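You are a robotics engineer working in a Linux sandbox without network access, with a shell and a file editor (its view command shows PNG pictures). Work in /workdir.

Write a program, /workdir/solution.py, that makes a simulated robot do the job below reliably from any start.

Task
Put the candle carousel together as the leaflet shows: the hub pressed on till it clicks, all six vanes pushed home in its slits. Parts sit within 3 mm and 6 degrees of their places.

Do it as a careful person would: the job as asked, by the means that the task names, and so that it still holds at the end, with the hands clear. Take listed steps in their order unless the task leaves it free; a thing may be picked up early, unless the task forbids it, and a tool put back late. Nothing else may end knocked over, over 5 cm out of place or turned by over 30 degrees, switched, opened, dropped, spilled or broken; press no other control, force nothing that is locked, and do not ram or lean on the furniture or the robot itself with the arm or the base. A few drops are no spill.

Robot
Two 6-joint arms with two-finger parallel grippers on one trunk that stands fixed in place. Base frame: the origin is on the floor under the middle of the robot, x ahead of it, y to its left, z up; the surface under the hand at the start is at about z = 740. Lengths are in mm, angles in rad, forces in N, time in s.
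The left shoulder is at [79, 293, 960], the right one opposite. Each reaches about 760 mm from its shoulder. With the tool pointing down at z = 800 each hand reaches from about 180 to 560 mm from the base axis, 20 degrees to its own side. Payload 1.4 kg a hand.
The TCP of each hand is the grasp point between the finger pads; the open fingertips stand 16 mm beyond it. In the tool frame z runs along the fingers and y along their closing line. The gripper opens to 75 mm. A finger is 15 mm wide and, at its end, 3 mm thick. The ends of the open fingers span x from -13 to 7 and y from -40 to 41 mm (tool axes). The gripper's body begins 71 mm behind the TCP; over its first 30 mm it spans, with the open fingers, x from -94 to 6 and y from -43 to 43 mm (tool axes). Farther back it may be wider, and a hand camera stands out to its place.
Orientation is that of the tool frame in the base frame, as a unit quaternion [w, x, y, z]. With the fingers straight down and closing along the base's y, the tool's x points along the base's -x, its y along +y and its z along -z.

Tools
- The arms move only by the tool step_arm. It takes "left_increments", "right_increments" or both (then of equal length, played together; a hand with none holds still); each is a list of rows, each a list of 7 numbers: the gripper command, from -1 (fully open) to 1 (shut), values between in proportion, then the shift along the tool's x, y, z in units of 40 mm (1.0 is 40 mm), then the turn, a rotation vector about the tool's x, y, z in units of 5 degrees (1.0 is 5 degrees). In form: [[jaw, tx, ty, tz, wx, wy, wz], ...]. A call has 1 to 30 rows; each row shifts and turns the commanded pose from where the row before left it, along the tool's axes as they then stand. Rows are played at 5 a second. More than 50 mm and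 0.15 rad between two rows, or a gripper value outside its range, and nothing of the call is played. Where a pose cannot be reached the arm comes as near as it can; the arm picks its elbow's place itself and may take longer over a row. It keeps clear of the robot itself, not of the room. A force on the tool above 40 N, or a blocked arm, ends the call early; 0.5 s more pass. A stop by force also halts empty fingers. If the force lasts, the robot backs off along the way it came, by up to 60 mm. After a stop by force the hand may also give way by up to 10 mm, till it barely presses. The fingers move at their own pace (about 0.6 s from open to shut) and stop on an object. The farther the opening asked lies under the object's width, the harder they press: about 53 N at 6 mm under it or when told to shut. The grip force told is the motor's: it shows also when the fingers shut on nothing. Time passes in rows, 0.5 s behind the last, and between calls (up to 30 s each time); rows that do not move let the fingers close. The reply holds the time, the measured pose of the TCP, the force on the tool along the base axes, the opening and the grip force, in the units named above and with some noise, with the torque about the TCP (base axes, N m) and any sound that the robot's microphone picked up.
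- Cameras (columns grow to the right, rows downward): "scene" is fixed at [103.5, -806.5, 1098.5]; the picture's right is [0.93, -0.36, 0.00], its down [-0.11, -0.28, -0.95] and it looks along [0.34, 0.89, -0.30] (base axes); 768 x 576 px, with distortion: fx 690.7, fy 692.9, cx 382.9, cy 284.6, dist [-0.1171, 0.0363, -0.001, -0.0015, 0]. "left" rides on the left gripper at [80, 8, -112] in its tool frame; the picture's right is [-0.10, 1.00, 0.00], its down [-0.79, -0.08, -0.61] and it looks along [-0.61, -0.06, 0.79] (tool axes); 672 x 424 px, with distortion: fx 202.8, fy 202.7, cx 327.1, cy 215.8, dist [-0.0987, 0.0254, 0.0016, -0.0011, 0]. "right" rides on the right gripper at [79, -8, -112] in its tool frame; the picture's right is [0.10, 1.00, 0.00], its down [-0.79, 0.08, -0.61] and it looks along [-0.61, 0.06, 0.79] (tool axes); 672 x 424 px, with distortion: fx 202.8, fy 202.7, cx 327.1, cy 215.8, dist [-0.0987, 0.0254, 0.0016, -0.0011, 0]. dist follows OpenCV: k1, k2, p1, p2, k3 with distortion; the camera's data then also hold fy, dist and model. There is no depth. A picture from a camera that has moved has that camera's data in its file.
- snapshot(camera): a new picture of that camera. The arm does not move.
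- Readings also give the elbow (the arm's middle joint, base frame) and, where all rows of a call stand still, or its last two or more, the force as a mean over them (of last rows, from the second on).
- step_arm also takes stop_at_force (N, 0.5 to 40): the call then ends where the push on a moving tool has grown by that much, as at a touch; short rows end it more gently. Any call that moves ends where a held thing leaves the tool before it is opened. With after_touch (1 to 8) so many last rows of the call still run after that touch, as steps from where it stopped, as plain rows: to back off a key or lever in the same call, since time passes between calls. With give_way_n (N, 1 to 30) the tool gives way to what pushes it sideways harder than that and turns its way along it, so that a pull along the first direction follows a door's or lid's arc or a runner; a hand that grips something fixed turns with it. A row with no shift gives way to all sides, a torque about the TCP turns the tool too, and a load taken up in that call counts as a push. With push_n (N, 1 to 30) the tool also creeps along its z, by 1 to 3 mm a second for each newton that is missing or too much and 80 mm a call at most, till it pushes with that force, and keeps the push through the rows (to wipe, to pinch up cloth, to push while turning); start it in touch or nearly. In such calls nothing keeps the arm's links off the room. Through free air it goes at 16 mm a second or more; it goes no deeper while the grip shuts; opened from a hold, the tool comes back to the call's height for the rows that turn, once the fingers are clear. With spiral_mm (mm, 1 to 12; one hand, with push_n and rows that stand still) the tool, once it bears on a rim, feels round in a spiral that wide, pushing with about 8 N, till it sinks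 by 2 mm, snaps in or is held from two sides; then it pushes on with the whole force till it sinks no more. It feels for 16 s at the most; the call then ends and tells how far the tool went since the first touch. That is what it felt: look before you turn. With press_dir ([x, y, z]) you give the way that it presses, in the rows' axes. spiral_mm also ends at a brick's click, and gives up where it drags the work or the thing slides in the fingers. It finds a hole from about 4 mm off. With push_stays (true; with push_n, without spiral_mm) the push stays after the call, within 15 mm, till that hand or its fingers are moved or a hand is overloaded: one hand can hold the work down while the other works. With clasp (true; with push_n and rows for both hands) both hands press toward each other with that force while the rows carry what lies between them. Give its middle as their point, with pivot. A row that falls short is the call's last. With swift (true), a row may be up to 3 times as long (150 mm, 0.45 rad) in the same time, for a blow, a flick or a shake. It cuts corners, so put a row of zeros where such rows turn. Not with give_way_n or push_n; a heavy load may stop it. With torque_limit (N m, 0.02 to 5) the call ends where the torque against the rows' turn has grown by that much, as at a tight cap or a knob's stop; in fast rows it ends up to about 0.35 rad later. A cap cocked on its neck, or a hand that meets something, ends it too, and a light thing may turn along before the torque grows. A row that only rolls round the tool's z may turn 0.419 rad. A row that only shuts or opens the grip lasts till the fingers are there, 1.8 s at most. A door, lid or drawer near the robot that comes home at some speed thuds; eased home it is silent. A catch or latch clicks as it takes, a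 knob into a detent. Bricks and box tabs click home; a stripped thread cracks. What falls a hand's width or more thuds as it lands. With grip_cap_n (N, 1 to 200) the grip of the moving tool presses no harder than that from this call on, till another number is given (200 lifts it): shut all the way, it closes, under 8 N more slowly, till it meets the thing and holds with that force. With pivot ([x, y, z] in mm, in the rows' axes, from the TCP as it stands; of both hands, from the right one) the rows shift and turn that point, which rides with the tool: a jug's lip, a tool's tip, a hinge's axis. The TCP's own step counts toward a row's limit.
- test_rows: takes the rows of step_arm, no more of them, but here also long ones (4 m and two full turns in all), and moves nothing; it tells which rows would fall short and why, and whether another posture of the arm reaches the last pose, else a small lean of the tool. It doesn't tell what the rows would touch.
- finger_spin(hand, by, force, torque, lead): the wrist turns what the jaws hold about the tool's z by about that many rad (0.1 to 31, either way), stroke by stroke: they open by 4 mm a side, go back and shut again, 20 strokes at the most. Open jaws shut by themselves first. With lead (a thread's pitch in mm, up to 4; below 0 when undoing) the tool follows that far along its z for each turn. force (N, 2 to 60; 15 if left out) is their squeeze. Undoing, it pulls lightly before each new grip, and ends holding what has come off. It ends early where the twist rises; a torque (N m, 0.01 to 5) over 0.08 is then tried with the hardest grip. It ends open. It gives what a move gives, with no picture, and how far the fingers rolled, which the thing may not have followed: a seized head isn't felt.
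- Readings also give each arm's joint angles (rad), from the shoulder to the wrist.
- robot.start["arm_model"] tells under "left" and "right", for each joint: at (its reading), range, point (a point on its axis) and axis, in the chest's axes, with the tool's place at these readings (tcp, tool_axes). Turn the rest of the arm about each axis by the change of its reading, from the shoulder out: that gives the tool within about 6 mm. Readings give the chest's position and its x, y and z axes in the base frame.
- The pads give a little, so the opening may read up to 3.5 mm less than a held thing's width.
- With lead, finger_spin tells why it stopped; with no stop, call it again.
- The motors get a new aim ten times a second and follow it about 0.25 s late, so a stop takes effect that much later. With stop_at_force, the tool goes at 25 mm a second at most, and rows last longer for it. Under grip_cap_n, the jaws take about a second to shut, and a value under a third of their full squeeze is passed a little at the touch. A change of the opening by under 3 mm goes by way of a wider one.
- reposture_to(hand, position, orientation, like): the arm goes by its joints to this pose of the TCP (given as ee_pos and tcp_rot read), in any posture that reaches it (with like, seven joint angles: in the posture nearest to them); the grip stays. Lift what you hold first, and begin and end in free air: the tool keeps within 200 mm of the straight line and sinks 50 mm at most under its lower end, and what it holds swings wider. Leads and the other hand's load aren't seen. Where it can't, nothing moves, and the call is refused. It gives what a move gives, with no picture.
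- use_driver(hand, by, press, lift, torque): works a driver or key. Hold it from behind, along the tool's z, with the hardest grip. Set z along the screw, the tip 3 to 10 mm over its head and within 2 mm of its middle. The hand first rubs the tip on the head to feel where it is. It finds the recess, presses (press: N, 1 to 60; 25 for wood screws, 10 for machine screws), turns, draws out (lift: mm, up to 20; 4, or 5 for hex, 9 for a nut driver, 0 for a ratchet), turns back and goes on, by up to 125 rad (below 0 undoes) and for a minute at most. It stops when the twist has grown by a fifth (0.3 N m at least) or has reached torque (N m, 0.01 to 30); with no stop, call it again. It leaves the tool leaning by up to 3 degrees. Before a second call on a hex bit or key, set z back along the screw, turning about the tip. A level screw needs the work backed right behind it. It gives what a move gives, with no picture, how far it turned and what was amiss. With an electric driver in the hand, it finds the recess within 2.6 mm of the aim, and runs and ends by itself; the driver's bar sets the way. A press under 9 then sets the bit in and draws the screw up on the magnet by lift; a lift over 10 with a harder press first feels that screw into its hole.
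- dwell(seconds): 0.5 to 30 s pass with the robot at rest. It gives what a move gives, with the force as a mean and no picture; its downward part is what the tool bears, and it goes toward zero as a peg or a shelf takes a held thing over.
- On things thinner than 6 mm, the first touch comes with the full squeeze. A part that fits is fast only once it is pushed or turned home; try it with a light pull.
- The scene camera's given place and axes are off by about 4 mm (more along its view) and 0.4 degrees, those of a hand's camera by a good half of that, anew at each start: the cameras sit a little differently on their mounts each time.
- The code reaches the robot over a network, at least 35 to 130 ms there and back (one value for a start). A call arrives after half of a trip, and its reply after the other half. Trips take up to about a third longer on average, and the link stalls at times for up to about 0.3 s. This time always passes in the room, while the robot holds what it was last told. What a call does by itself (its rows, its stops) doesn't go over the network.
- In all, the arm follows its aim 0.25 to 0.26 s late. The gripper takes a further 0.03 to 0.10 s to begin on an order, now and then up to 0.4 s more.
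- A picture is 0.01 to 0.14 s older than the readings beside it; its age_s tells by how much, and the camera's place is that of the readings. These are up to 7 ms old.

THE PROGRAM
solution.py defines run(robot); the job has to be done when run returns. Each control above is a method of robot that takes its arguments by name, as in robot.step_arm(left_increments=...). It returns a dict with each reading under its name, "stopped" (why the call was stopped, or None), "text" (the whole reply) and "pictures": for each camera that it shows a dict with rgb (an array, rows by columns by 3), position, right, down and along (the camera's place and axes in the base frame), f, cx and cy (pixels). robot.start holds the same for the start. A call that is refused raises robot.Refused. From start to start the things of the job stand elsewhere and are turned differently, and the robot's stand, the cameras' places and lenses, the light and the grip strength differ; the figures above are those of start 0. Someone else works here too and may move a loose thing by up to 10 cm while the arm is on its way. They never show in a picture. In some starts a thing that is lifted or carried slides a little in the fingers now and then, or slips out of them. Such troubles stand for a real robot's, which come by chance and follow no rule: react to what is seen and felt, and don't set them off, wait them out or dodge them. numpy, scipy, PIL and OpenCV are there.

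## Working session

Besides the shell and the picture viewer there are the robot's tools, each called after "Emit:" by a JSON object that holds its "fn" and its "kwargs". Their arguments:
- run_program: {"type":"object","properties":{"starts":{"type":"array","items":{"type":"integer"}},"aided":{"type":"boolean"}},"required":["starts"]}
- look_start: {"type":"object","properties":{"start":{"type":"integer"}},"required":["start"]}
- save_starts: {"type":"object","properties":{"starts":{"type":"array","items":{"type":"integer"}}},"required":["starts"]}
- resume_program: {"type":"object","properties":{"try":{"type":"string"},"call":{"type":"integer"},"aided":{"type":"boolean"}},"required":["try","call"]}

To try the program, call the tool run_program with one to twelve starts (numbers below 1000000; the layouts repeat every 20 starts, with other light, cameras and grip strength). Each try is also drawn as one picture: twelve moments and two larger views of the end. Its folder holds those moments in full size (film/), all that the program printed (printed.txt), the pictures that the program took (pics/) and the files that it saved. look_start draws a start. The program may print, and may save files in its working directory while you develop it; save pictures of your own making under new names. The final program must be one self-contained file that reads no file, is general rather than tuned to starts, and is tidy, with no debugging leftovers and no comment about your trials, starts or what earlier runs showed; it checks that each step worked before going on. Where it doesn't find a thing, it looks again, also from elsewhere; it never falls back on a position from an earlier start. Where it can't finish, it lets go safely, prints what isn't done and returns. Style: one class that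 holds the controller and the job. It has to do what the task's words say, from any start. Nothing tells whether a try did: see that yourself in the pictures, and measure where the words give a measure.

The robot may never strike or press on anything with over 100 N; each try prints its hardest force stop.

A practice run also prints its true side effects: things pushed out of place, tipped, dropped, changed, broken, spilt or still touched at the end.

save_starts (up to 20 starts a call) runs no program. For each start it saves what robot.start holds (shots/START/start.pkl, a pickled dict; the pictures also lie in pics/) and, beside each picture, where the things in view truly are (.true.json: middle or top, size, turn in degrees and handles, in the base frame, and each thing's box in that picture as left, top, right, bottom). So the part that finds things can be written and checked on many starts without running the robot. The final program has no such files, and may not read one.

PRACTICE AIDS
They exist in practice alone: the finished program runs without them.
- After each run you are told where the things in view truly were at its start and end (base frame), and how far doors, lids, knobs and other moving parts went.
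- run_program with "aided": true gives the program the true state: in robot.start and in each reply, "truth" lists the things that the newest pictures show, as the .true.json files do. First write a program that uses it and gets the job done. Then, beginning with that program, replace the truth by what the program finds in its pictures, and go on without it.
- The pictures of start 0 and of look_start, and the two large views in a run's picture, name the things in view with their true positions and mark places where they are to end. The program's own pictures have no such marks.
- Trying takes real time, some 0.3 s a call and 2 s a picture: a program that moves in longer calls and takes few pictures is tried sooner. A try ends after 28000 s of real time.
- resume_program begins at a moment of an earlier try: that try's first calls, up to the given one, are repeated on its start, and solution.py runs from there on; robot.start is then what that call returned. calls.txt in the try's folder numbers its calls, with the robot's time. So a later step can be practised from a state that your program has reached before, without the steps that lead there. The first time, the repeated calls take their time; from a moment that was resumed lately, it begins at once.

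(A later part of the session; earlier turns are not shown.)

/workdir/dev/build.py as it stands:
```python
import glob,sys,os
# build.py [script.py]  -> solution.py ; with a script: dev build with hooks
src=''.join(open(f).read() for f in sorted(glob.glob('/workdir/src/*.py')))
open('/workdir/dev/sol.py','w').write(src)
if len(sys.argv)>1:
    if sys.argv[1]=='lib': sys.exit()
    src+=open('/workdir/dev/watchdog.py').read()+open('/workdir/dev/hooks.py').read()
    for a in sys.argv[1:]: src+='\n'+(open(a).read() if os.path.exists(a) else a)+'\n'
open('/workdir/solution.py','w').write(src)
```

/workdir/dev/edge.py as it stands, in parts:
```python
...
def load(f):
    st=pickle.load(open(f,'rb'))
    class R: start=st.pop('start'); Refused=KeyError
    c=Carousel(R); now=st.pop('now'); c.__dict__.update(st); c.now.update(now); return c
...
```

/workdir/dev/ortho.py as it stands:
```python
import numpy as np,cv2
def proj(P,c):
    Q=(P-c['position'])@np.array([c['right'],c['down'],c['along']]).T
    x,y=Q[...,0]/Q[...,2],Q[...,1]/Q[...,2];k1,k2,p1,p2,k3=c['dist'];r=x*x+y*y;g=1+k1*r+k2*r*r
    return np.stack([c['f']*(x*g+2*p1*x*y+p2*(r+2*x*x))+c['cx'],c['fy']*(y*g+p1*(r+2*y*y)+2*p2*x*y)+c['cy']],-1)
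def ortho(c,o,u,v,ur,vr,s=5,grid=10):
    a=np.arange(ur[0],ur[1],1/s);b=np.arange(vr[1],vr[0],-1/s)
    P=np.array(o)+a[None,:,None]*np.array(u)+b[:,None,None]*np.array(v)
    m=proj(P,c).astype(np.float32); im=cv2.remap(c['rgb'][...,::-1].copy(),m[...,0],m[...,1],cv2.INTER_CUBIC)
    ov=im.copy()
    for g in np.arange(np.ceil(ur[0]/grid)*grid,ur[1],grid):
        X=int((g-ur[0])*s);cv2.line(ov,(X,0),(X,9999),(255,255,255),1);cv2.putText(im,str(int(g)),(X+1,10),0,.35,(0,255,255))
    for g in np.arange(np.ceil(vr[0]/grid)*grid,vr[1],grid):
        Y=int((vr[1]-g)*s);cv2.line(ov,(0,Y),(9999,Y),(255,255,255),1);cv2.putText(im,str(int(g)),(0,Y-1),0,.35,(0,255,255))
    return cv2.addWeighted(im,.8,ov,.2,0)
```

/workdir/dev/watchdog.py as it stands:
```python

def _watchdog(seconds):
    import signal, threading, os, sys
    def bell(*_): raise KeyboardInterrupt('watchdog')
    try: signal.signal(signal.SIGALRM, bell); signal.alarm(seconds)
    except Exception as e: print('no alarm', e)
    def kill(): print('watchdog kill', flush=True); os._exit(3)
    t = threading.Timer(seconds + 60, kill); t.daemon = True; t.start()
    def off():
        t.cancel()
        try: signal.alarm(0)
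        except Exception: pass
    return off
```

```bash
cd /workdir; sed -n 348,380p runs/021_start153/log.txt | cut -c1-200; echo; sed -n 506,522p runs/021_start154/log.txt | cut -c1-200
```

```text
[532 t681]   watch vane 6 [ 0.7  0.2 -0.1  0.4 -0.  -0.4] hub [-6.7  8.1] ar[435 24 826]-77/4 va[385 30 921]178/38r54.0 va[492 28 917]-2/33r53.0 va[412 78 917]118/39r55.9 va[464 -18 921]-62/32r53.2 va
[535 t685]   look r ar:89/89 ba:168/90 bl:55/75 ca1:18/93 fi:13/90 hu:95/88 re:110/90 sp:146/90 va3:18/89 va4:15/85 va5:56/89 va6:58/85  | va6 [ 39.6 -35.5 179.8] true[-0.7 -0.2  0.2] tilt35
[536 t685]   look l ar:39/88 ba:127/88 bl:134/93 ca1:15/93 ca2:17/94 hu:83/85 re:122/57 sp:29/93 va1:43/85 va2:30/88 va3:59/93 va4:37/92 va5:23/92 va6:51/73  | va6 [ 39.6 -35.9 180. ] true[-0.6  0.2  
[536 t685]   NOTDONE vane 6 [0.  0.2 0.8 4.5 2.5 0.3] ar[432 20 824]-77/0 va[379 20 919]179/35r53.0 va[486 20 919]-1/35r54.0 va[405 68 918]118/36r55.1 va[459 -26 919]-61/35r53.3 va[460 67 919]59/36r54
[536 t685] ===== squeeze vane 1 real 891
[536 t685]   before hub[432  20 923]-179/0 -2/30/53 -2/29/53 -2/30/53 -2/30/54 -2/30/55 -3/32/55
[538 t691]   travel right [318.7   5.5 923.1] head 45 lean 14 leeway 0.59
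[539 t691]   look r ar:118/90 ba:178/90 bl:57/84 ca1:22/93 hu:94/87 sp:164/90 va1:12/83 va2:32/91 va3:17/90 va4:30/93 va5:60/81 va6:71/91  | va1 [-11.9 -52.3 179.2] true[-0.   0.6 -0.2] tilt35
[544 t702]   travel left [557.1  15.4 917.2] head -100 lean 56 leeway 0.16
[545 t702]   look l ar:246/16 ba:67/25 ca1:32/22 ca2:40/16 hu:73/19 re:318/51 sp:188/15 va2:22/48 va3:43/20 va4:52/40 va5:17/40  | va1 [-11.9 -52.3 179.3] true[-0.   0.6 -0.3] tilt35
[546 t704]   steer 1 [-0.9 -0.7  0.2] 0.1deg
[547 t704]   look r ar:113/89 ba:177/90 bl:54/87 ca1:20/93 hu:116/88 sp:173/89 va1:12/75 va2:33/92 va3:17/91 va4:32/92 va5:63/80 va6:76/91  | va1 [-11.9 -52.3 179.2] true[-0.   0.7 -0.2] tilt35
[547 t704]   TROUBLE the left hand cannot reach that far
[547 t704] ===== recover real 905
[547 t704]   RECOVER ba[432 20 758]-77/0 sp[432 20 835]-179/0 ar[432 20 824]-77/0 fi[399 182 773]-92/0 ca[369  6 794]-102/0 ca[494 34 794]178/0 va[379 20 919]179/35r53.0 va[486 20 919]-1/35r54.0 va[40
[548 t704]    NOTE stopped in row 4 (left hand): the force on the tool passed its limit at 40 N (the readings are from after the stop); the commanded pose is now the measured one []
[548 t706]   TROUBLE a move was stopped: stopped in row 4 (left hand): the force on the tool passed its limit at 40 N (the readings are from after the stop); the commanded pose is now the measured one
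[548 t706] ===== recover real 906
[548 t706]   RECOVER ba[432 20 758]-77/0 sp[432 20 835]-179/0 ar[432 20 824]-77/0 fi[399 182 773]-92/0 ca[369  6 794]-102/0 ca[494 34 794]178/0 va[379 20 919]179/35r53.0 va[486 20 919]-1/35r54.0 va[40
[549 t711]   travel right [ 268.3 -341.2 1029.9] head -0 lean 15 leeway 0.23
[551 t718]   travel left [ 274.7  354.3 1035. ] head -2 lean 16 leeway 0.15
[553 t722]   travel left [ 350.1  211.4 1021.3] head -15 lean 18 leeway 0.33
[554 t722]   look l ar:102/73 ba:117/86 bl:141/93 ca1:17/93 ca2:15/86 fi:14/89 hu:57/81 re:108/65 sp:84/82 va1:43/91 va2:26/88 va3:26/87 va5:14/93 va6:25/90  | va1 [-12.1 -52.3 179.8] true[ 0.2  0.6 -
[554 t722] ===== squeeze vane 1 real 919
[554 t722]   before hub[432  20 923]-179/0 -2/30/53 -2/29/53 -2/30/53 -2/30/54 -2/30/55 -3/32/55
[555 t729]   travel right [316.3   7.6 919.9] head 47 lean 14 leeway 0.59
[556 t729]   look r ar:120/90 ba:177/90 bl:58/84 ca1:24/92 hu:97/88 sp:168/89 va1:15/84 va2:38/90 va3:17/89 va4:29/92 va5:50/81 va6:71/92  | va1 [-11.7 -52.2 179.5] true[-0.2  0.6 -0.5] tilt35
[558 t737]   travel left [558.1  15.2 915.5] head -100 lean 55 leeway 0.14
[559 t737]   look l ar:239/15 ba:65/11 ca1:29/11 ca2:37/7 hu:75/25 re:319/22 sp:176/17 va2:20/7 va3:46/32 va4:57/14 va5:14/31 LOST:hu LOST:ba LOST:re LOST:sp LOST:ca1 LOST:ar LOST:va3 LOST:ca2 LOST:va
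[559 t737]   TROUBLE the hub is not where it was
[559 t737] ===== recover real 931
[559 t737]   RECOVER ba[432 20 758]-77/0 sp[430 20 835]176/2 ar[430 20 824]-77/2 fi[399 182 773]-92/0 ca[369  6 794]-102/0 ca[494 34 794]178/0 va[374 23 918]174/35r53.2 va[481 14 921]-6/36r54.2 va[404
[561 t745]   travel left [ 346.9  209.4 1018.6] head -16 lean 17 leeway 0.33

[818 t1125]    lv hub[443  61 923]22/3 -2/35/53 -3/35/55 -3/29/55 +5/23/54 -3/30/55 -3/32/53 r[+0.7 +0.4 -1.8]
[819 t1127]    lv hub[443  61 923]22/3 -2/35/53 -3/35/55 -3/29/55 +5/23/54 -3/30/55 -3/32/53 r[+0.1 +0.0 +1.2]
[820 t1129]    lv hub[443  61 923]22/3 -2/35/53 -3/35/55 -3/29/55 +5/23/54 -3/30/55 -3/32/53 r[-1.3 -1.8 +0.4]
[822 t1130]   look r ar:201/87 ba:169/85 bl:72/88 ca1:24/89 ca2:24/86 fi:15/92 hu:70/71 re:70/73 sp:177/86 va1:12/88 va3:17/93 va4:45/83 va5:26/64 va6:32/87  | va5 [ 18.6 -42.6 182.2] true[2.9 0.8 2.8
[822 t1130]   after hub[443  61 923]22/3 -2/35/53 -3/35/55 -3/29/55 +5/23/54 -3/30/55 -3/32/53 | 1:1.4/8.3/7.8(-3) 2:0.7/5.4/3.7(-2) 3:0.4/5.5/4.1(-3) 4:0.8/4.2/5.8(-3) 5:0.2/2.1/4.0(+5) 6:0.7/6.9/3.0
[822 t1130] ===== pick finial real 1390
[822 t1130]   grasp finial [ 1.1 -4.1 28.6] 16.5 lean 25 1s
[824 t1137]   travel left [312.9 279.9 826.9] head -5 lean 25 leeway 0.52
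[825 t1137]   look l ar:157/88 ba:101/87 bl:141/87 ca1:29/92 fi:30/92 hu:48/86 re:106/73 sp:125/83 va4:12/91 va5:26/68 va6:23/90  | fi [-225.9  -85.6   33. ] true[-0.1  2.4 -0. ] tilt0
[826 t1139]   steer 1 [-1.   0.8 -1.2] 0.3deg
[827 t1139]   look l ar:164/90 ba:110/86 bl:146/86 ca1:30/92 fi:35/93 hu:51/81 re:82/69 sp:128/85 va1:14/71 va4:18/92 va5:25/66 va6:32/92  | fi [-226.   -85.6   33. ] true[-0.1  2.4 -0. ] tilt0
[833 t1146]   steer 6 [0.2 0.4 0.5] 0.2deg
[835 t1147]    NOTE stopped in row 1 (left hand): the force on the tool passed its limit at 40 N (the readings are from after the stop); the commanded pose is now the measured one []
[835 t1148]   TROUBLE a move was stopped: stopped in row 1 (left hand): the force on the tool passed its limit at 40 N (the readings are from after the stop); the commanded pose is now the measured on
[835 t1148] ===== recover real 1403
[835 t1148]   RECOVER ba[435 61 758]-88/0 sp[439 61 835]22/3 ar[438 61 824]92/2 fi[344 283 773]-109/2 ca[371 58 794]161/0 ca[499 62 794]102/0 va[452 115 917]79/38r54.7 va[434  7 919]-101/33r54.7 va[49
[837 t1154]   travel right [ 271.9 -341.4 1030.5] head -1 lean 14 leeway 0.20
```

```bash
cd /workdir; ls dev; ls runs/021_start153/pics | sed -n '1,3p'; grep -nE "^ *(54[0-9]|55[89]) " runs/021_start153/calls.txt | cut -c1-200; python3 - <<'E'
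import pickle,numpy as np
np.set_printoptions(precision=3,suppress=True,linewidth=200)
for run,lo,hi in (('153',538,559),('154',822,837)):
    R=pickle.load(open(f'runs/021_start{run}/rec.pkl','rb'))
    for r in R:
        if lo<=r['call']<=hi and r['side']=='left': print(run,r['call'],'q',r['q'],'err',r['path'][-1]-r['q'],'sag',r['sag'],'F',r['F'])
E
```

```text
ba.py
build.py
cal2.py
calib.py
dim.json
droop.py
e1.py
e2.py
e3.py
edge.py
err2.py
errmodel.py
fingers.py
geo.py
hooks.py
kin0.py
lg.sh
lr.sh
mock.py
mont.py
ortho.py
reach.py
resume.py
show.py
show1.py
show2.py
slides.py
sol.py
stiff.py
sub.py
t1.py
truthlib.py
vh.py
vs.py
watchdog.py
x2.py
x3.py
xlib.py
000_left.json
000_left.png
000_right.json
540:540 692.7 s step_arm
541:541 698.5 s step_arm
542:542 699.7 s step_arm
543:543 700.9 s step_arm
544:544 702.1 s step_arm
545:545 702.1 s snapshot
546:546 704.0 s step_arm
547:547 704.1 s snapshot
548:548 705.6 s step_arm
549:549 711.2 s step_arm
558:558 736.8 s step_arm
559:559 736.9 s snapshot
153 544 q [ 0.311  1.053  0.608  1.155  0.576 -1.206] err [ 0.     0.01  -0.015  0.022 -0.001 -0.002] sag [-0.002  0.015 -0.022  0.011 -0.    -0.003] F [-7.4, 0.1, -1.2]
153 548 q [ 0.287  1.071  0.583  1.156  0.572 -1.248] err [-0.081 -1.176  1.127 -0.074  0.947  1.226] sag [-0.002  0.015 -0.022  0.011 -0.    -0.003] F [-2.2, 0.2, -2.9]
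153 551 q [-0.4   -0.326  1.827  1.257  1.422 -0.36 ] err [ 0.009  0.003  0.006 -0.009  0.013  0.014] sag [ 0.006  0.002  0.003 -0.005  0.007  0.007] F [2.6, 1.0, 3.3]
153 553 q [ 0.265 -0.129  1.742  1.079  1.539  0.037] err [-0.001  0.003  0.001 -0.003 -0.003 -0.002] sag [ 0.005  0.004  0.004 -0.007  0.006  0.006] F [2.0, 1.0, 1.7]
153 558 q [ 0.313  1.066  0.587  1.167  0.585 -1.213] err [-0.003 -0.002  0.011  0.007 -0.007 -0.001] sag [ 0.004  0.003  0.011 -0.003  0.002  0.005] F [-10.2, 2.0, -1.3]
154 824 q [ 0.079 -0.016  2.527  0.248  1.605 -0.073] err [ 0.005  0.001 -0.005  0.001  0.001  0.007] sag [ 0.003 -0.012  0.007  0.004  0.004  0.004] F [3.1, 0.1, -0.8]
154 826 q [ 0.08   0.127  2.519  0.12   1.604 -0.075] err [ 0.003 -0.003 -0.002  0.002  0.003  0.006] sag [ 0.005 -0.014  0.005  0.005  0.006  0.007] F [-2.0, 0.6, 1.0]
154 828 q [ 0.092  0.22   2.507  0.04   1.607 -0.066] err [-0.006  0.011 -0.003 -0.013  0.    -0.003] sag [ 0.001 -0.007  0.003 -0.002  0.006  0.006] F [-2.1, 0.4, 2.5]
154 829 q [ 0.087  0.229  2.503  0.026  1.609 -0.066] err [-0.002  0.002  0.     0.001 -0.002 -0.003] sag [-0.    -0.006  0.004 -0.002  0.005  0.004] F [-2.7, -0.6, 1.1]
154 830 q [ 0.087  0.23   2.503  0.026  1.609 -0.066] err [-0.002  0.001  0.001  0.001 -0.002 -0.003] sag [-0.001 -0.005  0.004 -0.001  0.004  0.002] F [-2.0, -0.3, 1.2]
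154 831 q [ 0.084  0.233  2.504  0.023  1.609 -0.068] err [ 0.001 -0.002 -0.     0.004 -0.002 -0.001] sag [-0.001 -0.006  0.004  0.002  0.003  0.002] F [-2.5, -0.2, 1.4]
154 832 q [ 0.089  0.231  2.503  0.024  1.609 -0.066] err [-0.003 -0.     0.     0.003 -0.002 -0.003] sag [-0.003 -0.007  0.004  0.004  0.001  0.   ] F [-0.3, 0.6, -1.6]
154 833 q [ 0.085  0.228  2.506  0.024  1.609 -0.068] err [ 0.     0.003 -0.002  0.003 -0.003 -0.001] sag [-0.002 -0.005  0.003  0.005 -0.     0.   ] F [1.7, 0.5, -3.2]
```

```bash
cd /workdir; cat src/4_state.py
```

```text
class Carousel:
    """The controller and the job."""

    def __init__(self, robot):
        self.robot, self.now, self.rng = robot, dict(robot.start), np.random.default_rng(0)
        self.forms = {name: shape(pieces, grain) for shapes, grain in ((kit_shapes(), 5), (robot_shapes(), 8))
                      for name, pieces in shapes.items()}
        self.room = [placed(shape(pieces, 300), np.eye(4), name) for name, pieces in room_shapes().items()]
        self.tree, self.mean, self.cov = {}, np.zeros(6 * len(FRAMES)), np.zeros((6 * len(FRAMES),) * 2)
        self.arms, self.seats, self.origins = {}, {}, {}
        self.done, self.missed, self.clicked = dict.fromkeys(PARTS, False), set(), False
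        for side in SIDES:
            self.add_arm(side)
        for name, (holder, *point) in HOMES.items():
            kind = kind_of(name)
            self.hang(name, holder, at(*point) @ kind.stored, kind.play, inv(kind.stored))

    def add_arm(self, side):
        """An arm truly stands at its readings plus unknown joint offsets, shifted so as to be right mid-table."""
        links = arm_links(self.now['arm_model'][side], np.array([0, 0, 960.]))
        self.arms[side] = SimpleNamespace(links=links, q=links.rest, command=links.rest, sag=np.zeros(6),
                                          jaw=-1., stopped_at=0)
        self.hang(side + ' shift', None, np.eye(4), (4, 4, 4, 0, 0, 0))
        self.hang(side + ' joints', side + ' shift', None, np.zeros(6))
        self.hang(side, side + ' joints', np.eye(4), WANDER)
        self.hang(side + ' camera', side, inv(links.tool) @ camera_pose(self.now['pictures'][side]),
                  (2, 2, 2, .25, .25, .25))
        _, points, axes = forward(links, links.rest)
        effect = np.zeros((len(self.mean), 6))
        effect[SPAN[side + ' joints']] = np.eye(6)
        effect[SPAN[side + ' shift']][:3] = -cross(axes, links.tool[:3, 3] - [0, 0, 80] - points).T
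        self.cov += effect * np.radians([.7, 1, 1.2, 4, 3, 2]) ** 2 @ effect.T

    # The tree of frames and its filter

    def hang(self, name, parent, local, spread, about=np.eye(4)):
        """Makes a frame the child of another, with a fresh uncertainty."""
        self.tree[name] = parent, local
        self.mean[SPAN[name]] = self.cov[SPAN[name]] = self.cov[:, SPAN[name]] = 0
        self.doubt(name, spread, about)

    def doubt(self, name, spread, about=np.eye(4)):
        """Adds to a frame's uncertainty: shifts along and turns about the axes of a pose in that frame."""
        effect = twists(about) * UNITS * spread
        self.cov[SPAN[name], SPAN[name]] += effect @ effect.T

    def rock(self, scale):
        """The arch and the rotor lean together, most easily across the arch; the rotor turns and its vanes have play."""
        effect = np.zeros((len(self.mean), 2))
        for name in ('spindle', 'arch'):
            effect[SPAN[name]] = twists(self.where('base', name) @ at(0, 0, 10))[:, 3:5] * np.radians([1.2, .7])
        self.cov += scale ** 2 * effect @ effect.T
        self.doubt('spindle', scale * np.array([.1, .1, .3, .3, .3, 3]))
        self.doubt('arch', scale * np.array([.2, .2, .7, .3, .3, .2]))
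        for name in VANES:
            if self.tree[name][0] == 'hub':
                self.doubt(name, scale * np.array([.1, .1, .3, 2.5, 1.5, 2]), at(0, 0, 6))

    def loosen(self, name, scale=1):
        """Allows for the ways in which a thing can have moved unseen."""
        parent = self.tree[name][0]
        if parent in SIDES:
            self.doubt(name, scale * SLIDING, self.where(parent, name))
        elif name in HOLDERS:
            self.doubt(name, scale * np.array([4, 4, 0, 0, 0, 3]))
        elif self.arched() and parent in ('base', 'spindle') and name in ('spindle', 'arch', 'hub'):
            self.rock(scale)
        else:
            self.doubt(name, scale * np.array([1.3, 1.3, 1.3, 2, 2, 2]))

    def arched(self):
        return self.tree['arch'][0] == self.tree['spindle'][0] == 'base'

    def settle(self, spin=0):
        """The loose arch and the rotor in it fall back nearly upright when nothing pushes them."""
        if self.arched():
            heading = bearing(self.where('spindle', 'base')[:3, 0]) + spin
            self.hang('spindle', 'base', pose(self.seats['spindle'][1][:3, 3]) @ rz(heading), (.2, .2, 0, 0, 0, 0))
            self.hang('arch', *self.seats['arch'], (.2, .2, 0, 0, 0, .2))
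            self.rock(1)

    def belief(self):
        return dict(self.tree), self.mean.copy(), self.cov.copy()

    def revert(self, belief):
        self.tree, self.mean, self.cov = dict(belief[0]), belief[1].copy(), belief[2].copy()

    def lineage(self, name):
        """A frame and those it rides on; a holder that is not yet found ends the list without a None."""
        return [name] + self.lineage(self.tree[name][0]) if name in self.tree else [name]

    def known(self):
        return [name for name in [*HOLDERS, *PARTS] if self.lineage(name)[-1] is None]

    def riders(self, frame):
        return [name for name in self.known() if frame in self.lineage(name)]

    def error(self, name):
        x = self.mean[SPAN[name]]
        return pose(x[:3], turn(x[3:]))

    def chain(self, name):
        """A frame's pose, and the twist that each number of the state gives it."""
        if name is None:
            return np.eye(4), np.zeros((6, len(self.mean)))
        (parent, local), span = self.tree[name], SPAN[name]
        T, effect = self.chain(parent)
        if local is None:
            arm = self.arms[name.split()[0]]
            tool, points, axes = forward(arm.links, arm.q + self.mean[span])
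            effect[:, span] = np.c_[cross(apply(T, points), axes), axes].T
            return T @ tool, effect
        effect[:, span] = twists(T @ local @ pose(self.mean[span][:3]))
        return T @ local @ self.error(name), effect

    def where(self, name, frame=None):
        return inv(self.chain(frame)[0]) @ self.chain(name)[0]

    def limbs(self, side, q, opening):
        """The bodies of an arm at given readings."""
        flange, points, axes = forward(self.arms[side].links, q + self.mean[SPAN[side + ' joints']])
        shift = self.error(side + ' shift')
        tool = shift @ flange @ self.error(side)
        poses = dict(finger=tool @ at(0, opening / 2, 0), thumb=tool @ at(0, -opening / 2, 0), palm=tool, lens=tool)
        for i, name in ((3, 'wrist'), (2, 'forearm'), (1, 'upper')):
            along = unit(points[i + 1] - points[i])
            poses[name] = shift @ pose(points[i], np.transpose([cross(axes[i], along), axes[i], along]))
        balls = dict(palm=guard(self.arms[side].links, q))
        return [placed(self.forms[name], T, side if i < 2 else side + ' arm', balls.get(name))
                for i, (name, T) in enumerate(poses.items())]

    def body(self, name, T):
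        return placed(self.forms[name.split()[0]], T, name)

    def bodies(self):
        arms = [limb for side in SIDES for limb in self.limbs(side, self.arms[side].q, self.now[side + '_opening'])]
        return [self.body(name, self.where(name)) for name in self.known()] + self.room + arms

    def read_joints(self, side, q):
        """Takes new readings; what was learnt of the tool's small error fades as it moves away."""
        arm, span = self.arms[side], SPAN[side]
        distance, angle = apart(forward(arm.links, arm.q)[0], forward(arm.links, q)[0])
        keep = np.exp(-(distance + 2.5 * angle) / 400)
        self.mean[span] *= keep
        self.cov[span] *= keep
        self.cov[:, span] *= keep
        self.doubt(side, WANDER * np.sqrt(1 - keep ** 2))
        arm.q = q

    # Seeing

    def snap(self, side):
        pic, arm = self.robot.snapshot(camera=side)['pictures'][side], self.arms[side]
        q = inverse(arm.links, camera_pose(pic) @ inv(self.tree[side + ' camera'][1]), arm.q)
        self.read_joints(side, arm.q if q is None else q)
        return self.prepare(pic, side)

    @staticmethod
    def prepare(pic, side):
        image = cv2.GaussianBlur(pic['rgb'].astype(np.float32), (0, 0), .6)
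        return {**pic, 'camera': side + ' camera', 'image': image, 'shares': classify(image)}

    def image_motion(self, pic, frames, X):
        """How points that ride on frames move in a picture with each number of the state."""
        camera, own = self.chain(pic['camera'])
        Q = apply(inv(camera), X)
        slope = np.stack([project(pic, Q + 1e-3 * e) - project(pic, Q) for e in np.eye(3)], -1) @ camera[:3, :3].T * 1e3
        slope = np.concatenate([slope, cross(X[:, None], slope)], -1)
        motion = np.zeros((len(X), 2, len(self.mean)))
        for name in set(frames):
            motion[frames == name] = slope[frames == name] @ (self.chain(name)[1] - own)
        return motion

    def edges(self, pic, names):
        """The named frames' edges in a picture, but for those in the deep shade between nearly shut fingers."""
        bodies = self.bodies()
        edge = outline(pic, self.where(pic['camera']), bodies, [i for i, b in enumerate(bodies) if b.frame in names])
        for side in SIDES:
            if self.held(side) and self.now[side + '_opening'] < 25:
                shaded = (np.abs(apply(inv(self.where(side)), edge.X) - [-15, 0, -30]) < [30, 12, 33]).all(1)
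                edge = SimpleNamespace(**{key: values[~shaded | (edge.frame == side)] for key, values in vars(edge).items()})
        edge.motion = self.image_motion(pic, edge.frame, edge.X)
        edge.slope = np.einsum('nk,nks->ns', edge.normal, edge.motion)
        edge.doubt = np.sqrt(np.abs(((edge.slope @ self.cov) * edge.slope).sum(1)))
        return edge

    def fit(self, pic, names):
        """Corrects the state by the named frames' edges. Tells for each how many points show and how they match."""
        prior, edge, identity = self.mean.copy(), self.edges(pic, names), np.eye(len(self.mean))
        if len(edge.X) >= 10 and np.percentile(edge.doubt, 85) > 2.5:
            values, vectors = np.linalg.eigh(self.cov)
            root = vectors * np.sqrt(values.clip(0))
            moves = edge.motion.reshape(-1, len(prior)) @ root
            modes = root @ np.linalg.eigh(moves.T @ moves)[1][:, -7:]
            self.mean += modes @ coarse_match(pic['shares'], edge, edge.motion @ modes, self.rng)
            edge = self.edges(pic, names)
        for last, scales in enumerate(((1, .8, .6, .5, .4), (.35, .25, .15, 0))):
            edge = self.edges(pic, names) if last else edge
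            if len(edge.X) < 10:
                self.mean = prior
                return {}
            gates, start = np.minimum(1.3 * edge.doubt, 3), self.mean.copy()
            offsets, weights = steps_across(pic['image'], edge, np.ceil(2.5 * max(1, scales[0] * gates.max())))
            _, which, counts = np.unique(edge.frame, return_inverse=True, return_counts=True)
            for scale in scales:
                gate, shift = np.maximum(scale * gates, .7), edge.slope @ (self.mean - start)
                odds = weights * np.exp(-.5 * ((offsets - shift[:, None]) / gate[:, None]) ** 2)
                seen = (odds * offsets).sum(1) / (odds.sum(1) + 1e-12)
                match = odds.sum(1) / (odds.sum(1) + .05)
                weighted = edge.slope.T * (match / (2 * gate ** 2 * (1 + counts[which] / 100)))
                after = np.linalg.solve(identity + self.cov @ weighted @ edge.slope, self.cov)
                self.mean = prior + after @ weighted @ (seen + edge.slope @ (start - prior))
        self.cov = (after + after.T) / 2
        telling = edge.sides[:, 0] != edge.sides[:, 1]
        return {name: ((telling & (edge.frame == name)).sum(), match[telling & (edge.frame == name)].mean())
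                for name in set(edge.frame[telling])}

    @staticmethod
    def quality(matches):
        counts, scores = np.array([*matches.values(), (20, 0)]).T
        return counts @ scores / counts.sum()

    def study(self, pic):
        """Learns from a picture. Tells how well each thing that should show in it matches."""
        before = self.belief()
        matches = self.fit(pic, self.known())
        if self.quality(matches) < MATCH:
            first = self.belief()
            self.revert(before)
            self.doubt(pic['camera'].split()[0], 6 * WANDER)
            wider, again = self.belief(), self.fit(pic, self.known())
            if self.quality(again) > self.quality(matches) + .2:
                before, matches = wider, again
            else:
                self.revert(first)
        scores = {name: score for name, (count, score) in matches.items() if count >= 15}
        if min(scores.values(), default=1) < MATCH:
            self.revert(before)
            self.fit(pic, [name for name in self.known() if scores.get(name, 1) >= MATCH])
        return scores

    def look(self, side, *needed):
        """Looks with a hand's camera. A needed thing that matches badly is sought close by."""
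        pic = self.snap(side)
        scores = self.study(pic)
        for name in needed:
            if scores.get(name, 1) < MATCH + .1:
                before = self.belief()
                self.loosen(name, 3)
                riders = self.riders('spindle' if self.tree[name][0] == 'spindle' else name)
                score = self.fit(pic, riders).get(name, (0, 0))[1]
                if score > max(scores[name] + .2, MATCH + .1):
                    scores[name] = score
                else:
                    self.revert(before)
                if scores[name] < MATCH - .1 and name != self.held(OPPOSITE[side]):
                    self.done[name] = False
                    self.missed.add(name)
                    raise Trouble(f'the {name} is not where it was')
        return scores

    def find(self, pic, name):
        """Searches a whole picture for a holder with all that it carries."""
        before, best = self.belief(), (.65, None)
        self.hang(name, None, at(0, 0, TABLE_TOP), np.zeros(6))
        group, eye = [self.body(rider, self.where(rider)) for rider in self.riders(name)], np.array([0, 0, 9000.])
        size = np.abs(group[0].form.skin).max(0) + 14
        rays = unit(np.c_[self.rng.uniform(-size, size, (6000, 3))[:, :2], np.full(6000, TABLE_TOP)] - eye)
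        hit = cast(group, eye, rays)
        materials = np.where(hit.body < 0, TABLE, hit.material)
        probes = eye + rays * np.minimum(hit.depth, (TABLE_TOP - eye[2]) / rays[:, 2])[:, None]
        some = np.concatenate([np.flatnonzero(materials == m)[:int(1.5 * (materials == m).sum() ** .5)]
                               for m in set(materials)])
        x, y, heading = scan(pic, self.where(pic['camera']), pic['shares'], probes[some], materials[some], self.rng)[0]
        for flip in (0, 90, 180, 270):
            self.revert(before)
            self.hang(name, None, at(x, y, TABLE_TOP) @ rz(heading + flip), (100, 100, 0, 0, 0, 30))
            corners = apply(self.where(name), box(-60, 60, -60, 60, 20, 20))
            pins = self.image_motion(pic, np.array([name] * 8), corners).reshape(16, -1)
            self.cov -= self.cov @ pins.T @ np.linalg.solve(pins @ self.cov @ pins.T + 150 * np.eye(16), pins @ self.cov)
            best = max(best, (self.quality(self.fit(pic, self.riders(name))), self.belief()), key=lambda b: b[0])
        self.revert(best[1] or before)
        return best[1] is not None

    def find_part(self, pic, name):
        """Searches a picture for a part that has fallen: a patch of its colour where the known things have none."""
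        kind, camera, before, best = kind_of(name), self.where(pic['camera']), self.belief(), (.68, None)
        self.hang(name, 'astray', np.eye(4), np.zeros(6))
        shares, rays = pic['shares'][kind.colour, ::2, ::2], sight_lines(pic, 2) @ camera[:3, :3].T
        hit = cast(self.bodies(), camera[:3, 3], rays)
        points, astray = camera[:3, 3] + rays * hit.depth[:, None], self.belief()
        explained = cv2.dilate(np.isin(hit.material, (kind.colour, HAND)).reshape(shares.shape).astype(np.uint8), None)
        near = (np.abs(points - [420, 0, 755]) < [220, 560, 25]).all(1).reshape(shares.shape)
        patches = cv2.connectedComponents(((shares > .5) & near & (explained == 0)).astype(np.uint8))[1].ravel()
        areas = np.bincount(patches, (patches > 0) * (2 * hit.depth / pic['f']) ** 2)
        for patch, lying, heading in product(np.argsort(-areas)[:3], kind.lying, range(0, 360, 30)):
            if areas[patch] > 60:
                self.revert(astray)
                spot = np.median(points[patches == patch], 0)
                self.hang(name, None, at(*spot) @ rz(heading) @ lying, (9, 9, 3, 4, 4, 12), inv(lying))
                count, score = self.fit(pic, [name]).get(name, (0, 0))
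                best = max(best, (score * count / (count + 3), self.belief()), key=lambda b: b[0])
        self.revert(best[1] or before)
        return best[1] is not None

    def find_heading(self, pic):
        """Searches a picture for the way in which the rotor has turned."""
        before, best = self.belief(), (0, self.belief())
        for spin in range(0, 360, 20):
            self.revert(before)
            self.settle(spin)
            self.doubt('spindle', (0, 0, 0, 0, 0, 7))
            merit = self.quality(self.fit(pic, self.riders('spindle'))) + .03 * np.cos(np.radians(spin))
            best = max(best, (merit, self.belief()), key=lambda b: b[0])
        self.revert(best[1])
```

```bash
cd /workdir; cat dev/show2.py | head -50; echo ----; cat dev/show.py | head -40; ls runs/021_start153/pics | wc -l; grep -c snapshot runs/021_start153/calls.txt; head -545 runs/021_start153/calls.txt | grep -c snapshot
```

```text
import sys; sys.path.insert(0,'/workdir/dev')
from calib import *
from ortho import ortho
import pickle,json
F=pickle.load(open('dev/fits.pkl','rb'));D=dict(DIM);D.update(json.load(open('dev/dim.json')))
def best(name,Tl,n=4,ur=(-20,20),vr=(-20,20),s=9,mind=.75):
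    c=[]
    for f in F:
        for k,p in zip(f['names'],f['poses']):
            if k!=name: continue
            for U in Tl:
                T=p@U;Q=apply(inv(f['C']),T[:3,3]);uv=project(f['pic'],Q);to=unit(f['C'][:3,3]-T[:3,3])
                if Q[2]>0 and 30<uv[0]<f['pic']['rgb'].shape[1]-30 and 20<uv[1]<(190 if f['h']!='scene' else 560) and to@T[:3,2]>mind: c.append((f['pic']['f']/Q[2]*(to@T[:3,2]),f,T))
    c.sort(key=lambda x:-x[0]);out=[]
    for sc,f,T in c[:n]:
        p=dict(f['pic']);C=f['C'];p.update(position=C[:3,3],right=C[:3,0],down=C[:3,1],along=C[:3,2])
        out.append(ortho(p,T[:3,3],T[:3,0],T[:3,1],ur,vr,s,5))
    return np.hstack(out)
rows=[best('vane',[at(0,0,2)],2,(-45,45),(-20,20),8),best('hub',[rz(60*k)@at(24,0,12)@ry(90)@rz(90) for k in range(6)],5,(-16,16),(-14,14),9,.6),
 np.hstack([best('base',[at(50,0,21.5)],2,(-12,12),(-12,12),10),best('base',[at(0,0,21.5)],2,(-12,12),(-12,12),10),best('base',[at(0,64.3,35.5),at(0,-64.3,35.5)],2,(-12,12),(-12,12),10)])]
W=max(r.shape[1] for r in rows)
cv2.imwrite('v/m.png',np.vstack([np.pad(r,((0,0),(0,W-r.shape[1]),(0,0))) for r in rows]))
----
import cv2,numpy as np
def overlay(c,pic,names=None,sc=2,crop=None):
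    e=c.edges(pic,names or c.known()); im=pic['rgb'][...,::-1]; crop=crop or [0,0,im.shape[1],im.shape[0]]
    im=cv2.resize(np.ascontiguousarray(im[crop[1]:crop[3],crop[0]:crop[2]]),None,fx=sc,fy=sc,interpolation=cv2.INTER_CUBIC)
    for p in (e.uv-crop[:2]+.5)*sc-.5: cv2.circle(im,(int(p[0]*16),int(p[1]*16)),14,(0,255,0),-1,cv2.LINE_AA,4)
    return im
import pickle,sys,glob
sys.path.insert(0,'/workdir/dev')
def load(run,call,when='after'):
    import sol
    st=pickle.load(open(sorted(glob.glob(run+'/ck_*.pkl'))[0],'rb'))
    class R: start=st['start']
    c=load.c=getattr(load,'c',None) or sol.Carousel(R)
    d=pickle.load(open(f'{run}/lk_{call:04d}.pkl','rb')); c.revert(d[when]); c.arms=d['arms']; c.now.update(d['now']); side=d['pic']['camera'].split()[0]
    k=sorted(glob.glob(run+"/lk_*.pkl")).index(f"{run}/lk_{call:04d}.pkl"); f=sorted([x for x in glob.glob(run+"/pics/*.png") if "/000_" not in x],key=lambda x:int(x.split("/")[-1].split("_")[0]))[k:]
    pic=c.prepare({**d['pic'],'rgb':cv2.imread(f[0])[...,::-1].copy()},side); c.truth=d['truth']
    return c,pic
def ck(f):
    import sol
    st=pickle.load(open(f,'rb'))
    class R: start=st.pop('start')
    c=sol.Carousel(R); now=st.pop('now'); c.__dict__.update(st); c.now.update(now); return c
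if __name__=='__main__':
    # show.py run scale cols raw(0/1/2) call[:name[:w:h]]...
    from sol import *
    run,sc,cols,raw=sys.argv[1],float(sys.argv[2]),int(sys.argv[3]),int(sys.argv[4]); ims=[]
    for a in sys.argv[5:]:
        a=a.split(':'); c,pic=load(run,int(a[0])); crop=None
        if len(a)>1:
            n=a[1].replace('_',' '); w,h=map(int,a[2:4]) if len(a)>2 else (200,150)
            p=project(pic,apply(c.where(n,pic['camera']),c.forms[n.split()[0]].centre if n not in SIDES else [0,0,0])).astype(int)
            x,y=np.clip(p[0]-w//2,0,672-w),np.clip(p[1]-h//2,0,424-h); crop=[x,y,x+w,y+h]
        for names in [[c.known()+list(SIDES)],[['base_']],[['base_'],c.known()+list(SIDES)]][raw]:
            im=overlay(c,pic,names,sc,crop); cv2.putText(im,a[0],(3,14),0,.5,(0,255,255),1); ims.append(im)
    H=max(i.shape[0] for i in ims);W=max(i.shape[1] for i in ims); ims=[np.pad(i,((0,H-i.shape[0]),(0,W-i.shape[1]),(0,0))) for i in ims]
    while len(ims)%cols: ims.append(0*ims[0])
    cv2.imwrite('/workdir/v/m.png',np.vstack([np.hstack(ims[i:i+cols]) for i in range(0,len(ims),cols)]))
500
247
151
```

```bash
cd /workdir; sed -n 1,281p src/1_geometry.py
```

```text
"""Puts the candle carousel together with two arms, guided by the hand cameras.

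Every thing, hand and camera is a frame in one tree. A Kalman filter holds the frames' errors
and corrects them by laying the edges of a model of the scene on the edges in each picture.
Lengths are in mm, forces in N, joint angles in rad and all other angles in degrees.
"""
from collections import Counter
from functools import cache
from itertools import product
from types import SimpleNamespace

import cv2
import numpy as np
from scipy.spatial import ConvexHull


# Poses

def pose(p=(0, 0, 0), R=None):
    T = np.eye(4)
    T[:3, 3] = p
    if R is not None:
        T[:3, :3] = R
    return T


def turn(vector):
    return cv2.Rodrigues(np.array(vector, float))[0]


def rotvec(R):
    return cv2.Rodrigues(np.array(R))[0].ravel()


def rotation(axes):
    """The rotation nearest to three rounded axes."""
    u, _, v = np.linalg.svd(np.transpose(axes))
    return u @ v


def at(x, y, z):
    return pose((x, y, z))


def rx(angle):
    return pose(R=turn([np.radians(angle), 0, 0]))


def ry(angle):
    return pose(R=turn([0, np.radians(angle), 0]))


def rz(angle):
    return pose(R=turn([0, 0, np.radians(angle)]))


def inv(T):
    return pose(-T[:3, :3].T @ T[:3, 3], T[:3, :3].T)


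def apply(T, points):
    return np.asarray(points, float) @ T[:3, :3].T + T[:3, 3]


def length(v):
    return np.sqrt(np.square(v).sum(-1))


def cross(a, b):
    return a[..., [1, 2, 0]] * b[..., [2, 0, 1]] - a[..., [2, 0, 1]] * b[..., [1, 2, 0]]


def unit(v):
    return v / np.maximum(length(v), 1e-9)[..., None]


def apart(T, U):
    """The distance and the angle between two poses."""
    return length(T[:3, 3] - U[:3, 3]), np.degrees(length(rotvec(T[:3, :3].T @ U[:3, :3])))


def between(T, U, share):
    return pose(T[:3, 3] + share * (U[:3, 3] - T[:3, 3]),
                T[:3, :3] @ turn(share * rotvec(T[:3, :3].T @ U[:3, :3])))


def twists(T):
    """As columns, the motions (shift of the origin, turn) along and about a pose's axes."""
    axes = T[:3, :3].T
    return np.block([[axes, 0 * axes], [cross(T[:3, 3], axes), axes]]).T


def aim(point, heading, lean):
    """A tool pose whose fingers point down, leaning toward a heading."""
    return pose(point) @ rz(heading) @ ry(180 - lean)


def bearing(v):
    return np.degrees(np.arctan2(v[1], v[0]))


def wrap(angle):
    return (angle + 180) % 360 - 180


# Arm kinematics

JOINTS = [0, 1, 3, 4, 5, 6]


def arm_links(model, chest):
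    axes = unit(np.array(model['axis'])[JOINTS])
    return SimpleNamespace(rest=np.array(model['at'])[JOINTS], limits=np.array(model['range'])[JOINTS],
                           points=np.array(model['point'])[JOINTS] + chest, axes=axes,
                           skew=np.array([cross(np.eye(3), axis) for axis in axes]),
                           tool=pose(np.array(model['tcp']) + chest, rotation(model['tool_axes'])))


def forward(links, q):
    """The tool's pose, and each joint's point and axis."""
    a = (q - links.rest)[:, None, None]
    turns = np.eye(3) + np.sin(a) * links.skew + (1 - np.cos(a)) * links.skew @ links.skew
    R, t, points, axes = np.eye(3), np.zeros(3), np.empty((6, 3)), np.empty((6, 3))
    for i in range(6):
        points[i], axes[i] = R @ links.points[i] + t, R @ links.axes[i]
        R = R @ turns[i]
        t = points[i] - R @ links.points[i]
    return pose(t, R) @ links.tool, points, axes


def inverse(links, T, seed):
    """The joint angles near a seed that give a tool pose, or None."""
    q = np.array(seed, float)
    for _ in range(20):
        now, points, axes = forward(links, q)
        miss = np.hstack([T[:3, 3] - now[:3, 3], 200 * rotvec(T[:3, :3] @ now[:3, :3].T)])
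        if np.abs(miss).max() < .01:
            return q
        J = np.hstack([cross(axes, now[:3, 3] - points), 200 * axes]).T
        step = np.linalg.solve(J.T @ J + 20 * np.eye(6), J.T @ miss)
        q += step * min(1, .4 / np.abs(step).max())
    return None


def slack(links, q):
    """How far a posture is from the joints' ends and from the stretched elbow (rad)."""
    return min((q - links.limits[:, 0]).min(), (links.limits[:, 1] - q).min(), q[2] - .45)


def guard(links, q):
    """Balls (centre, radius) round an arm as it is read, out of which the robot keeps the other arm's."""
    tool, points, _ = forward(links, q)
    hand = apply(tool, [[-44, 0, -80], [-15, 0, -35], [0, 0, 0]])
    return np.c_[np.vstack([np.linspace(points[2], points[3], 4), points[4:], hand]), [66, 52, 44, 49, 69, 44, 62, 44, 19]]


# Shapes: unions of convex solids, each of one material

TABLE, WOOD, WALNUT, RED, GREEN, WHITE, BRASS, STEEL, HOLE, HAND, OTHER = range(11)
TABLE_TOP = 740
FLAT = at(-39.8, 0, 0) @ ry(90)  # a vane that lies along x with its middle at the origin
VANE_TIP = 0, 0, 83


def box(x0, x1, y0, y1, z0, z1):
    return np.array([[x, y, z] for x in (x0, x1) for y in (y0, y1) for z in (z0, z1)], float)


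def prism(corners, z0, z1):
    return np.array([[x, y, z] for z in (z0, z1) for x, y in corners], float)


def lathe(profile, sides=20):
    angles, swell = np.arange(sides) * 2 * np.pi / sides, 2 / (1 + np.cos(np.pi / sides))
    return np.array([[swell * r * np.cos(a), swell * r * np.sin(a), z] for r, z in profile for a in angles])


def shape(pieces, grain=4):
    """Planes, edges and points on the edges of a list of (corner points, material)."""
    solids, walls, edges, offset = [], [], [], 0
    for k, (points, material) in enumerate(pieces):
        hull, low, high = ConvexHull(points), points.min(0), points.max(0)
        planes, centre, normals = np.unique(hull.equations.round(6), axis=0), (low + high) / 2, hull.equations[:, :3]
        solids.append((planes, centre, length(points - centre).max(), material))
        walls.append(np.r_[planes, np.c_[np.eye(3), -high], np.c_[-np.eye(3), low]])
        for f, (corners, near) in enumerate(zip(hull.simplices + offset, hull.neighbors)):
            edges += [[corners[i - 1], corners[i - 2], k, *normals[f], *normals[g]]
                      for i, g in enumerate(near) if f < g and normals[f] @ normals[g] < .99999]
        offset += len(points)
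    edges, corners = np.array(edges), np.vstack([points for points, _ in pieces])
    starts, ends = corners[edges[:, 0].astype(int)], corners[edges[:, 1].astype(int)]
    skin = np.vstack([np.linspace(a, b, 2 + int(length(a - b) / grain)) for a, b in zip(starts, ends)])
    skin = skin[np.unique((skin / grain).round(), axis=0, return_index=True)[1]]
    centre = (corners.min(0) + corners.max(0)) / 2
    return SimpleNamespace(solids=solids, walls=np.vstack(walls), cuts=np.cumsum([0, *map(len, walls[:-1])]),
                           starts=starts, ends=ends, owner=edges[:, 2], normals=(edges[:, 3:6], edges[:, 6:]), skin=skin,
                           centre=centre, half=corners.max(0) - centre, radius=length(corners - centre).max())


def placed(form, T, frame, balls=None):
    """A shape at a pose, with the middle and half size of the upright box round it."""
    return SimpleNamespace(form=form, T=T, frame=frame, balls=balls,
                           box=(apply(T, form.centre), np.abs(T[:3, :3]) @ form.half))


def slit(k):
    """The mouth of a slit in the hub's frame: x points out, y runs along the slit."""
    return rz(60 * k) @ at(24, 0, 12) @ rx(35)


def kit_shapes():
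    """The parts and their holders, each with its foot at the origin; a vane's foot is the end of its tab."""
    base = [(lathe([(82, 0), (85, 3.5), (85, 17.5), (84, 19.8), (82, 20.8)], 48), WALNUT), (lathe([(2.6, 20), (2.6, 20.85)], 12), HOLE)]
    arch = [(box(-13.5, 13.5, -9, 9, 127, 148), WOOD), (lathe([(5.5, 126.95), (5.5, 148.05)], 12), HOLE)]
    dots = [(50, 37), (50, 62), (50, 87.2), (44, 111.2), (27.1, 129.5)]
    for s in (-1, 1):
        base.append((box(s * 43.8, s * 56.6, -6.4, 6.4, 20, 20.85), HOLE))
        base += [(lathe([(r, 20.8), (r, top)]) + [0, s * 64.5, 0], material)
                 for r, top, material in ((15.8, 22.9, BRASS), (11.7, 35.2, BRASS), (7.2, 35.25, HOLE))]
        arch += [(box(s * 42.3, s * 58, -5.8, 5.8, 12, 87.4), WOOD), (box(s * 44, s * 56, -5.6, 5.6, 0, 12), WOOD)]
        arch += [(np.array([[s * r * np.cos(a), y, 87.4 + r * np.sin(a)] for r in (42.3, 58) for y in (-5.8, 5.8)
                            for a in np.radians([13 * k, 13 * k + 13])]), WOOD) for k in range(6)]
        arch += [(apply(at(s * x, 0, z) @ rx(90), lathe([(2.5, -6.1), (2.5, 6.1)], 12)), RED) for x, z in dots]
    spindle = [(lathe([(2.4, 0), (2.4, 176)], 12), STEEL), (lathe([(34, 17.5), (34, 21.9)], 40), WHITE),
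               (lathe([(3.5, 78.3), (6.7, 81.5), (6.7, 99.3), (3.5, 102.5)], 16), RED)]
    tiers = [(10.8, 21.9), (6.3, 36.1)], [(8.3, 36.1), (3.5, 49.5)], [(5.5, 49.5), (.3, 62.8)]
    spindle += [(apply(rz(120 * k) @ at(21, 0, 0), lathe(tier, 16)), GREEN) for k in range(3) for tier in tiers]
    hub = [(prism([apply(rz(30 + 60 * k), [27.7, 0, 0])[:2] for k in range(6)], 0, 24), RED),
           (lathe([(3.1, -.05), (3.1, 24.05)], 12), HOLE)]
    hub += [(apply(slit(k) @ at(0, -.25, -.35), box(-1, .05, -6.6, 6.6, -3.7, 3.7)), HOLE) for k in range(6)]
    blade = [(-24.7, 4.8), (26, 16), (35.5, 14.5), (41.3, 7.7)]
    vane = box(-39.8, -24.7, -4.8, 4.8, -2, 2), prism(blade + [(43.2, 0)] + [(x, -y) for x, y in blade], -2, 2)
    return dict(
        base=base, arch=arch, spindle=spindle, hub=hub, vane=[(apply(inv(FLAT), points), WOOD) for points in vane],
        sweep=[(lathe([(96, 0), (96, 24)]), OTHER)],
        candle=[(lathe([(7, 0), (7, 56.5), (1.9, 64.5)]), WHITE)],
        finial=[(lathe([(5.7, 8), (8, 11.9), (8.3, 20.2), (5.8, 27.3), (.9, 38)]), GREEN)],
        block=[(box(-85, 85, -120, 120, 0, 22), WOOD)],
        rest=[(box(-110, 110, -95, 95, 0, 7.8), WALNUT)]
        + [(box(x - 3.7, x + 3.7, -90, 90, 7.8, 20), WOOD) for x in (-82.4, -26.2, 26.2, 82.4)])


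def robot_shapes():
    """Fingers and palm in the tool's frame, the limbs along z from their upper joint."""
    tip = [(6.3, 15.8, 0, 3), (-6.1, 15.8, 0, 3)]
    middle = [(5, -5.2, 0, 6.7), (-24.9, -5.2, .6, 6.7)]
    root = [(6.8, -55.8, 3.2, 25.4), (-48.8, -31.5, 2.4, 12), (-48.8, -55.8, 4.2, 20)]
    finger = [np.array([[x, y, z] for x, z, *ys in rows for y in ys]) for rows in (tip + middle, middle + root)]
    finger += [np.array([[x, y, z] for y in (6, 14) for x, z in [(-48, -32), (-94, -56), (-94, -62), (-48, -62)]]),
               box(-48, 7, 0, 24, -68, -56)]
    palm = [box(-94, 7, -43, 43, -90, -66), lathe([(30, -200), (30, -90)], 12) + [-44, 0, 0],
            box(-96, -70, -20, 20, -200, -90)]
    pieces = dict(finger=finger, thumb=[points * [1, -1, 1] for points in finger], palm=palm,
                  lens=[box(-20, 75, -12, 12, -126, -114), box(72, 101, -20, 20, -135, -105)],
                  wrist=[lathe([(42, -35), (42, 100)], 8)], forearm=[lathe([(40, -35), (36, 270)], 8)],
                  upper=[lathe([(45, -40), (45, 300)], 8)])
    return {kind: [(points, HAND) for points in group] for kind, group in pieces.items()}


def room_shapes():
    """What the hands keep off, in the base frame: the table, the robot's stand, the room for the leaflet."""
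    leaflet = [[x, y, z] for y in (-300, 400) for x, z in [(625, 740), (765, 1010), (900, 1010), (900, 740)]]
    return dict(table=[(box(180, 900, -800, 800, 700, TABLE_TOP), TABLE)],
                stand=[(box(-200, 172, -460, 460, 700, 862), OTHER)], leaflet=[(np.array(leaflet, float), OTHER)])


def gap(ones, others, limit):
    """The least distance between two lists of placed shapes or their guard balls, if it is under the limit."""
    for a, b in product(*([body.balls for body in group if body.balls is not None] for group in (ones, others))):
        limit = min(limit, (length(a[:, None, :3] - b[:, :3]) - a[:, 3:] - b[:, 3]).min())
    a, b = np.array([body.box for body in ones])[:, None], np.array([body.box for body in others])
    bounds = (np.abs(a - b)[..., 0, :] - (a + b)[..., 1, :]).max(-1)
    for i, j in sorted(zip(*np.nonzero(bounds < limit)), key=lambda pair: bounds[pair]):
        for one, two in ((ones[i], others[j]), (others[j], ones[i])) if bounds[i, j] < limit else ():
            form, points = one.form, apply(inv(one.T) @ two.T, two.form.skin)
            points = points[(np.abs(points - form.centre) < form.half + limit).all(1)]
            heights = form.walls[:, :3] @ points.T + form.walls[:, 3:]
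            limit = np.maximum.reduceat(heights, form.cuts).min(initial=limit)
    return limit
```

```bash
cd /workdir; export OMP_NUM_THREADS=1; python3 dev/build.py lib; python3 dev/show.py runs/021_start153 1 2 2 545 559
```

```text
(no output)
```

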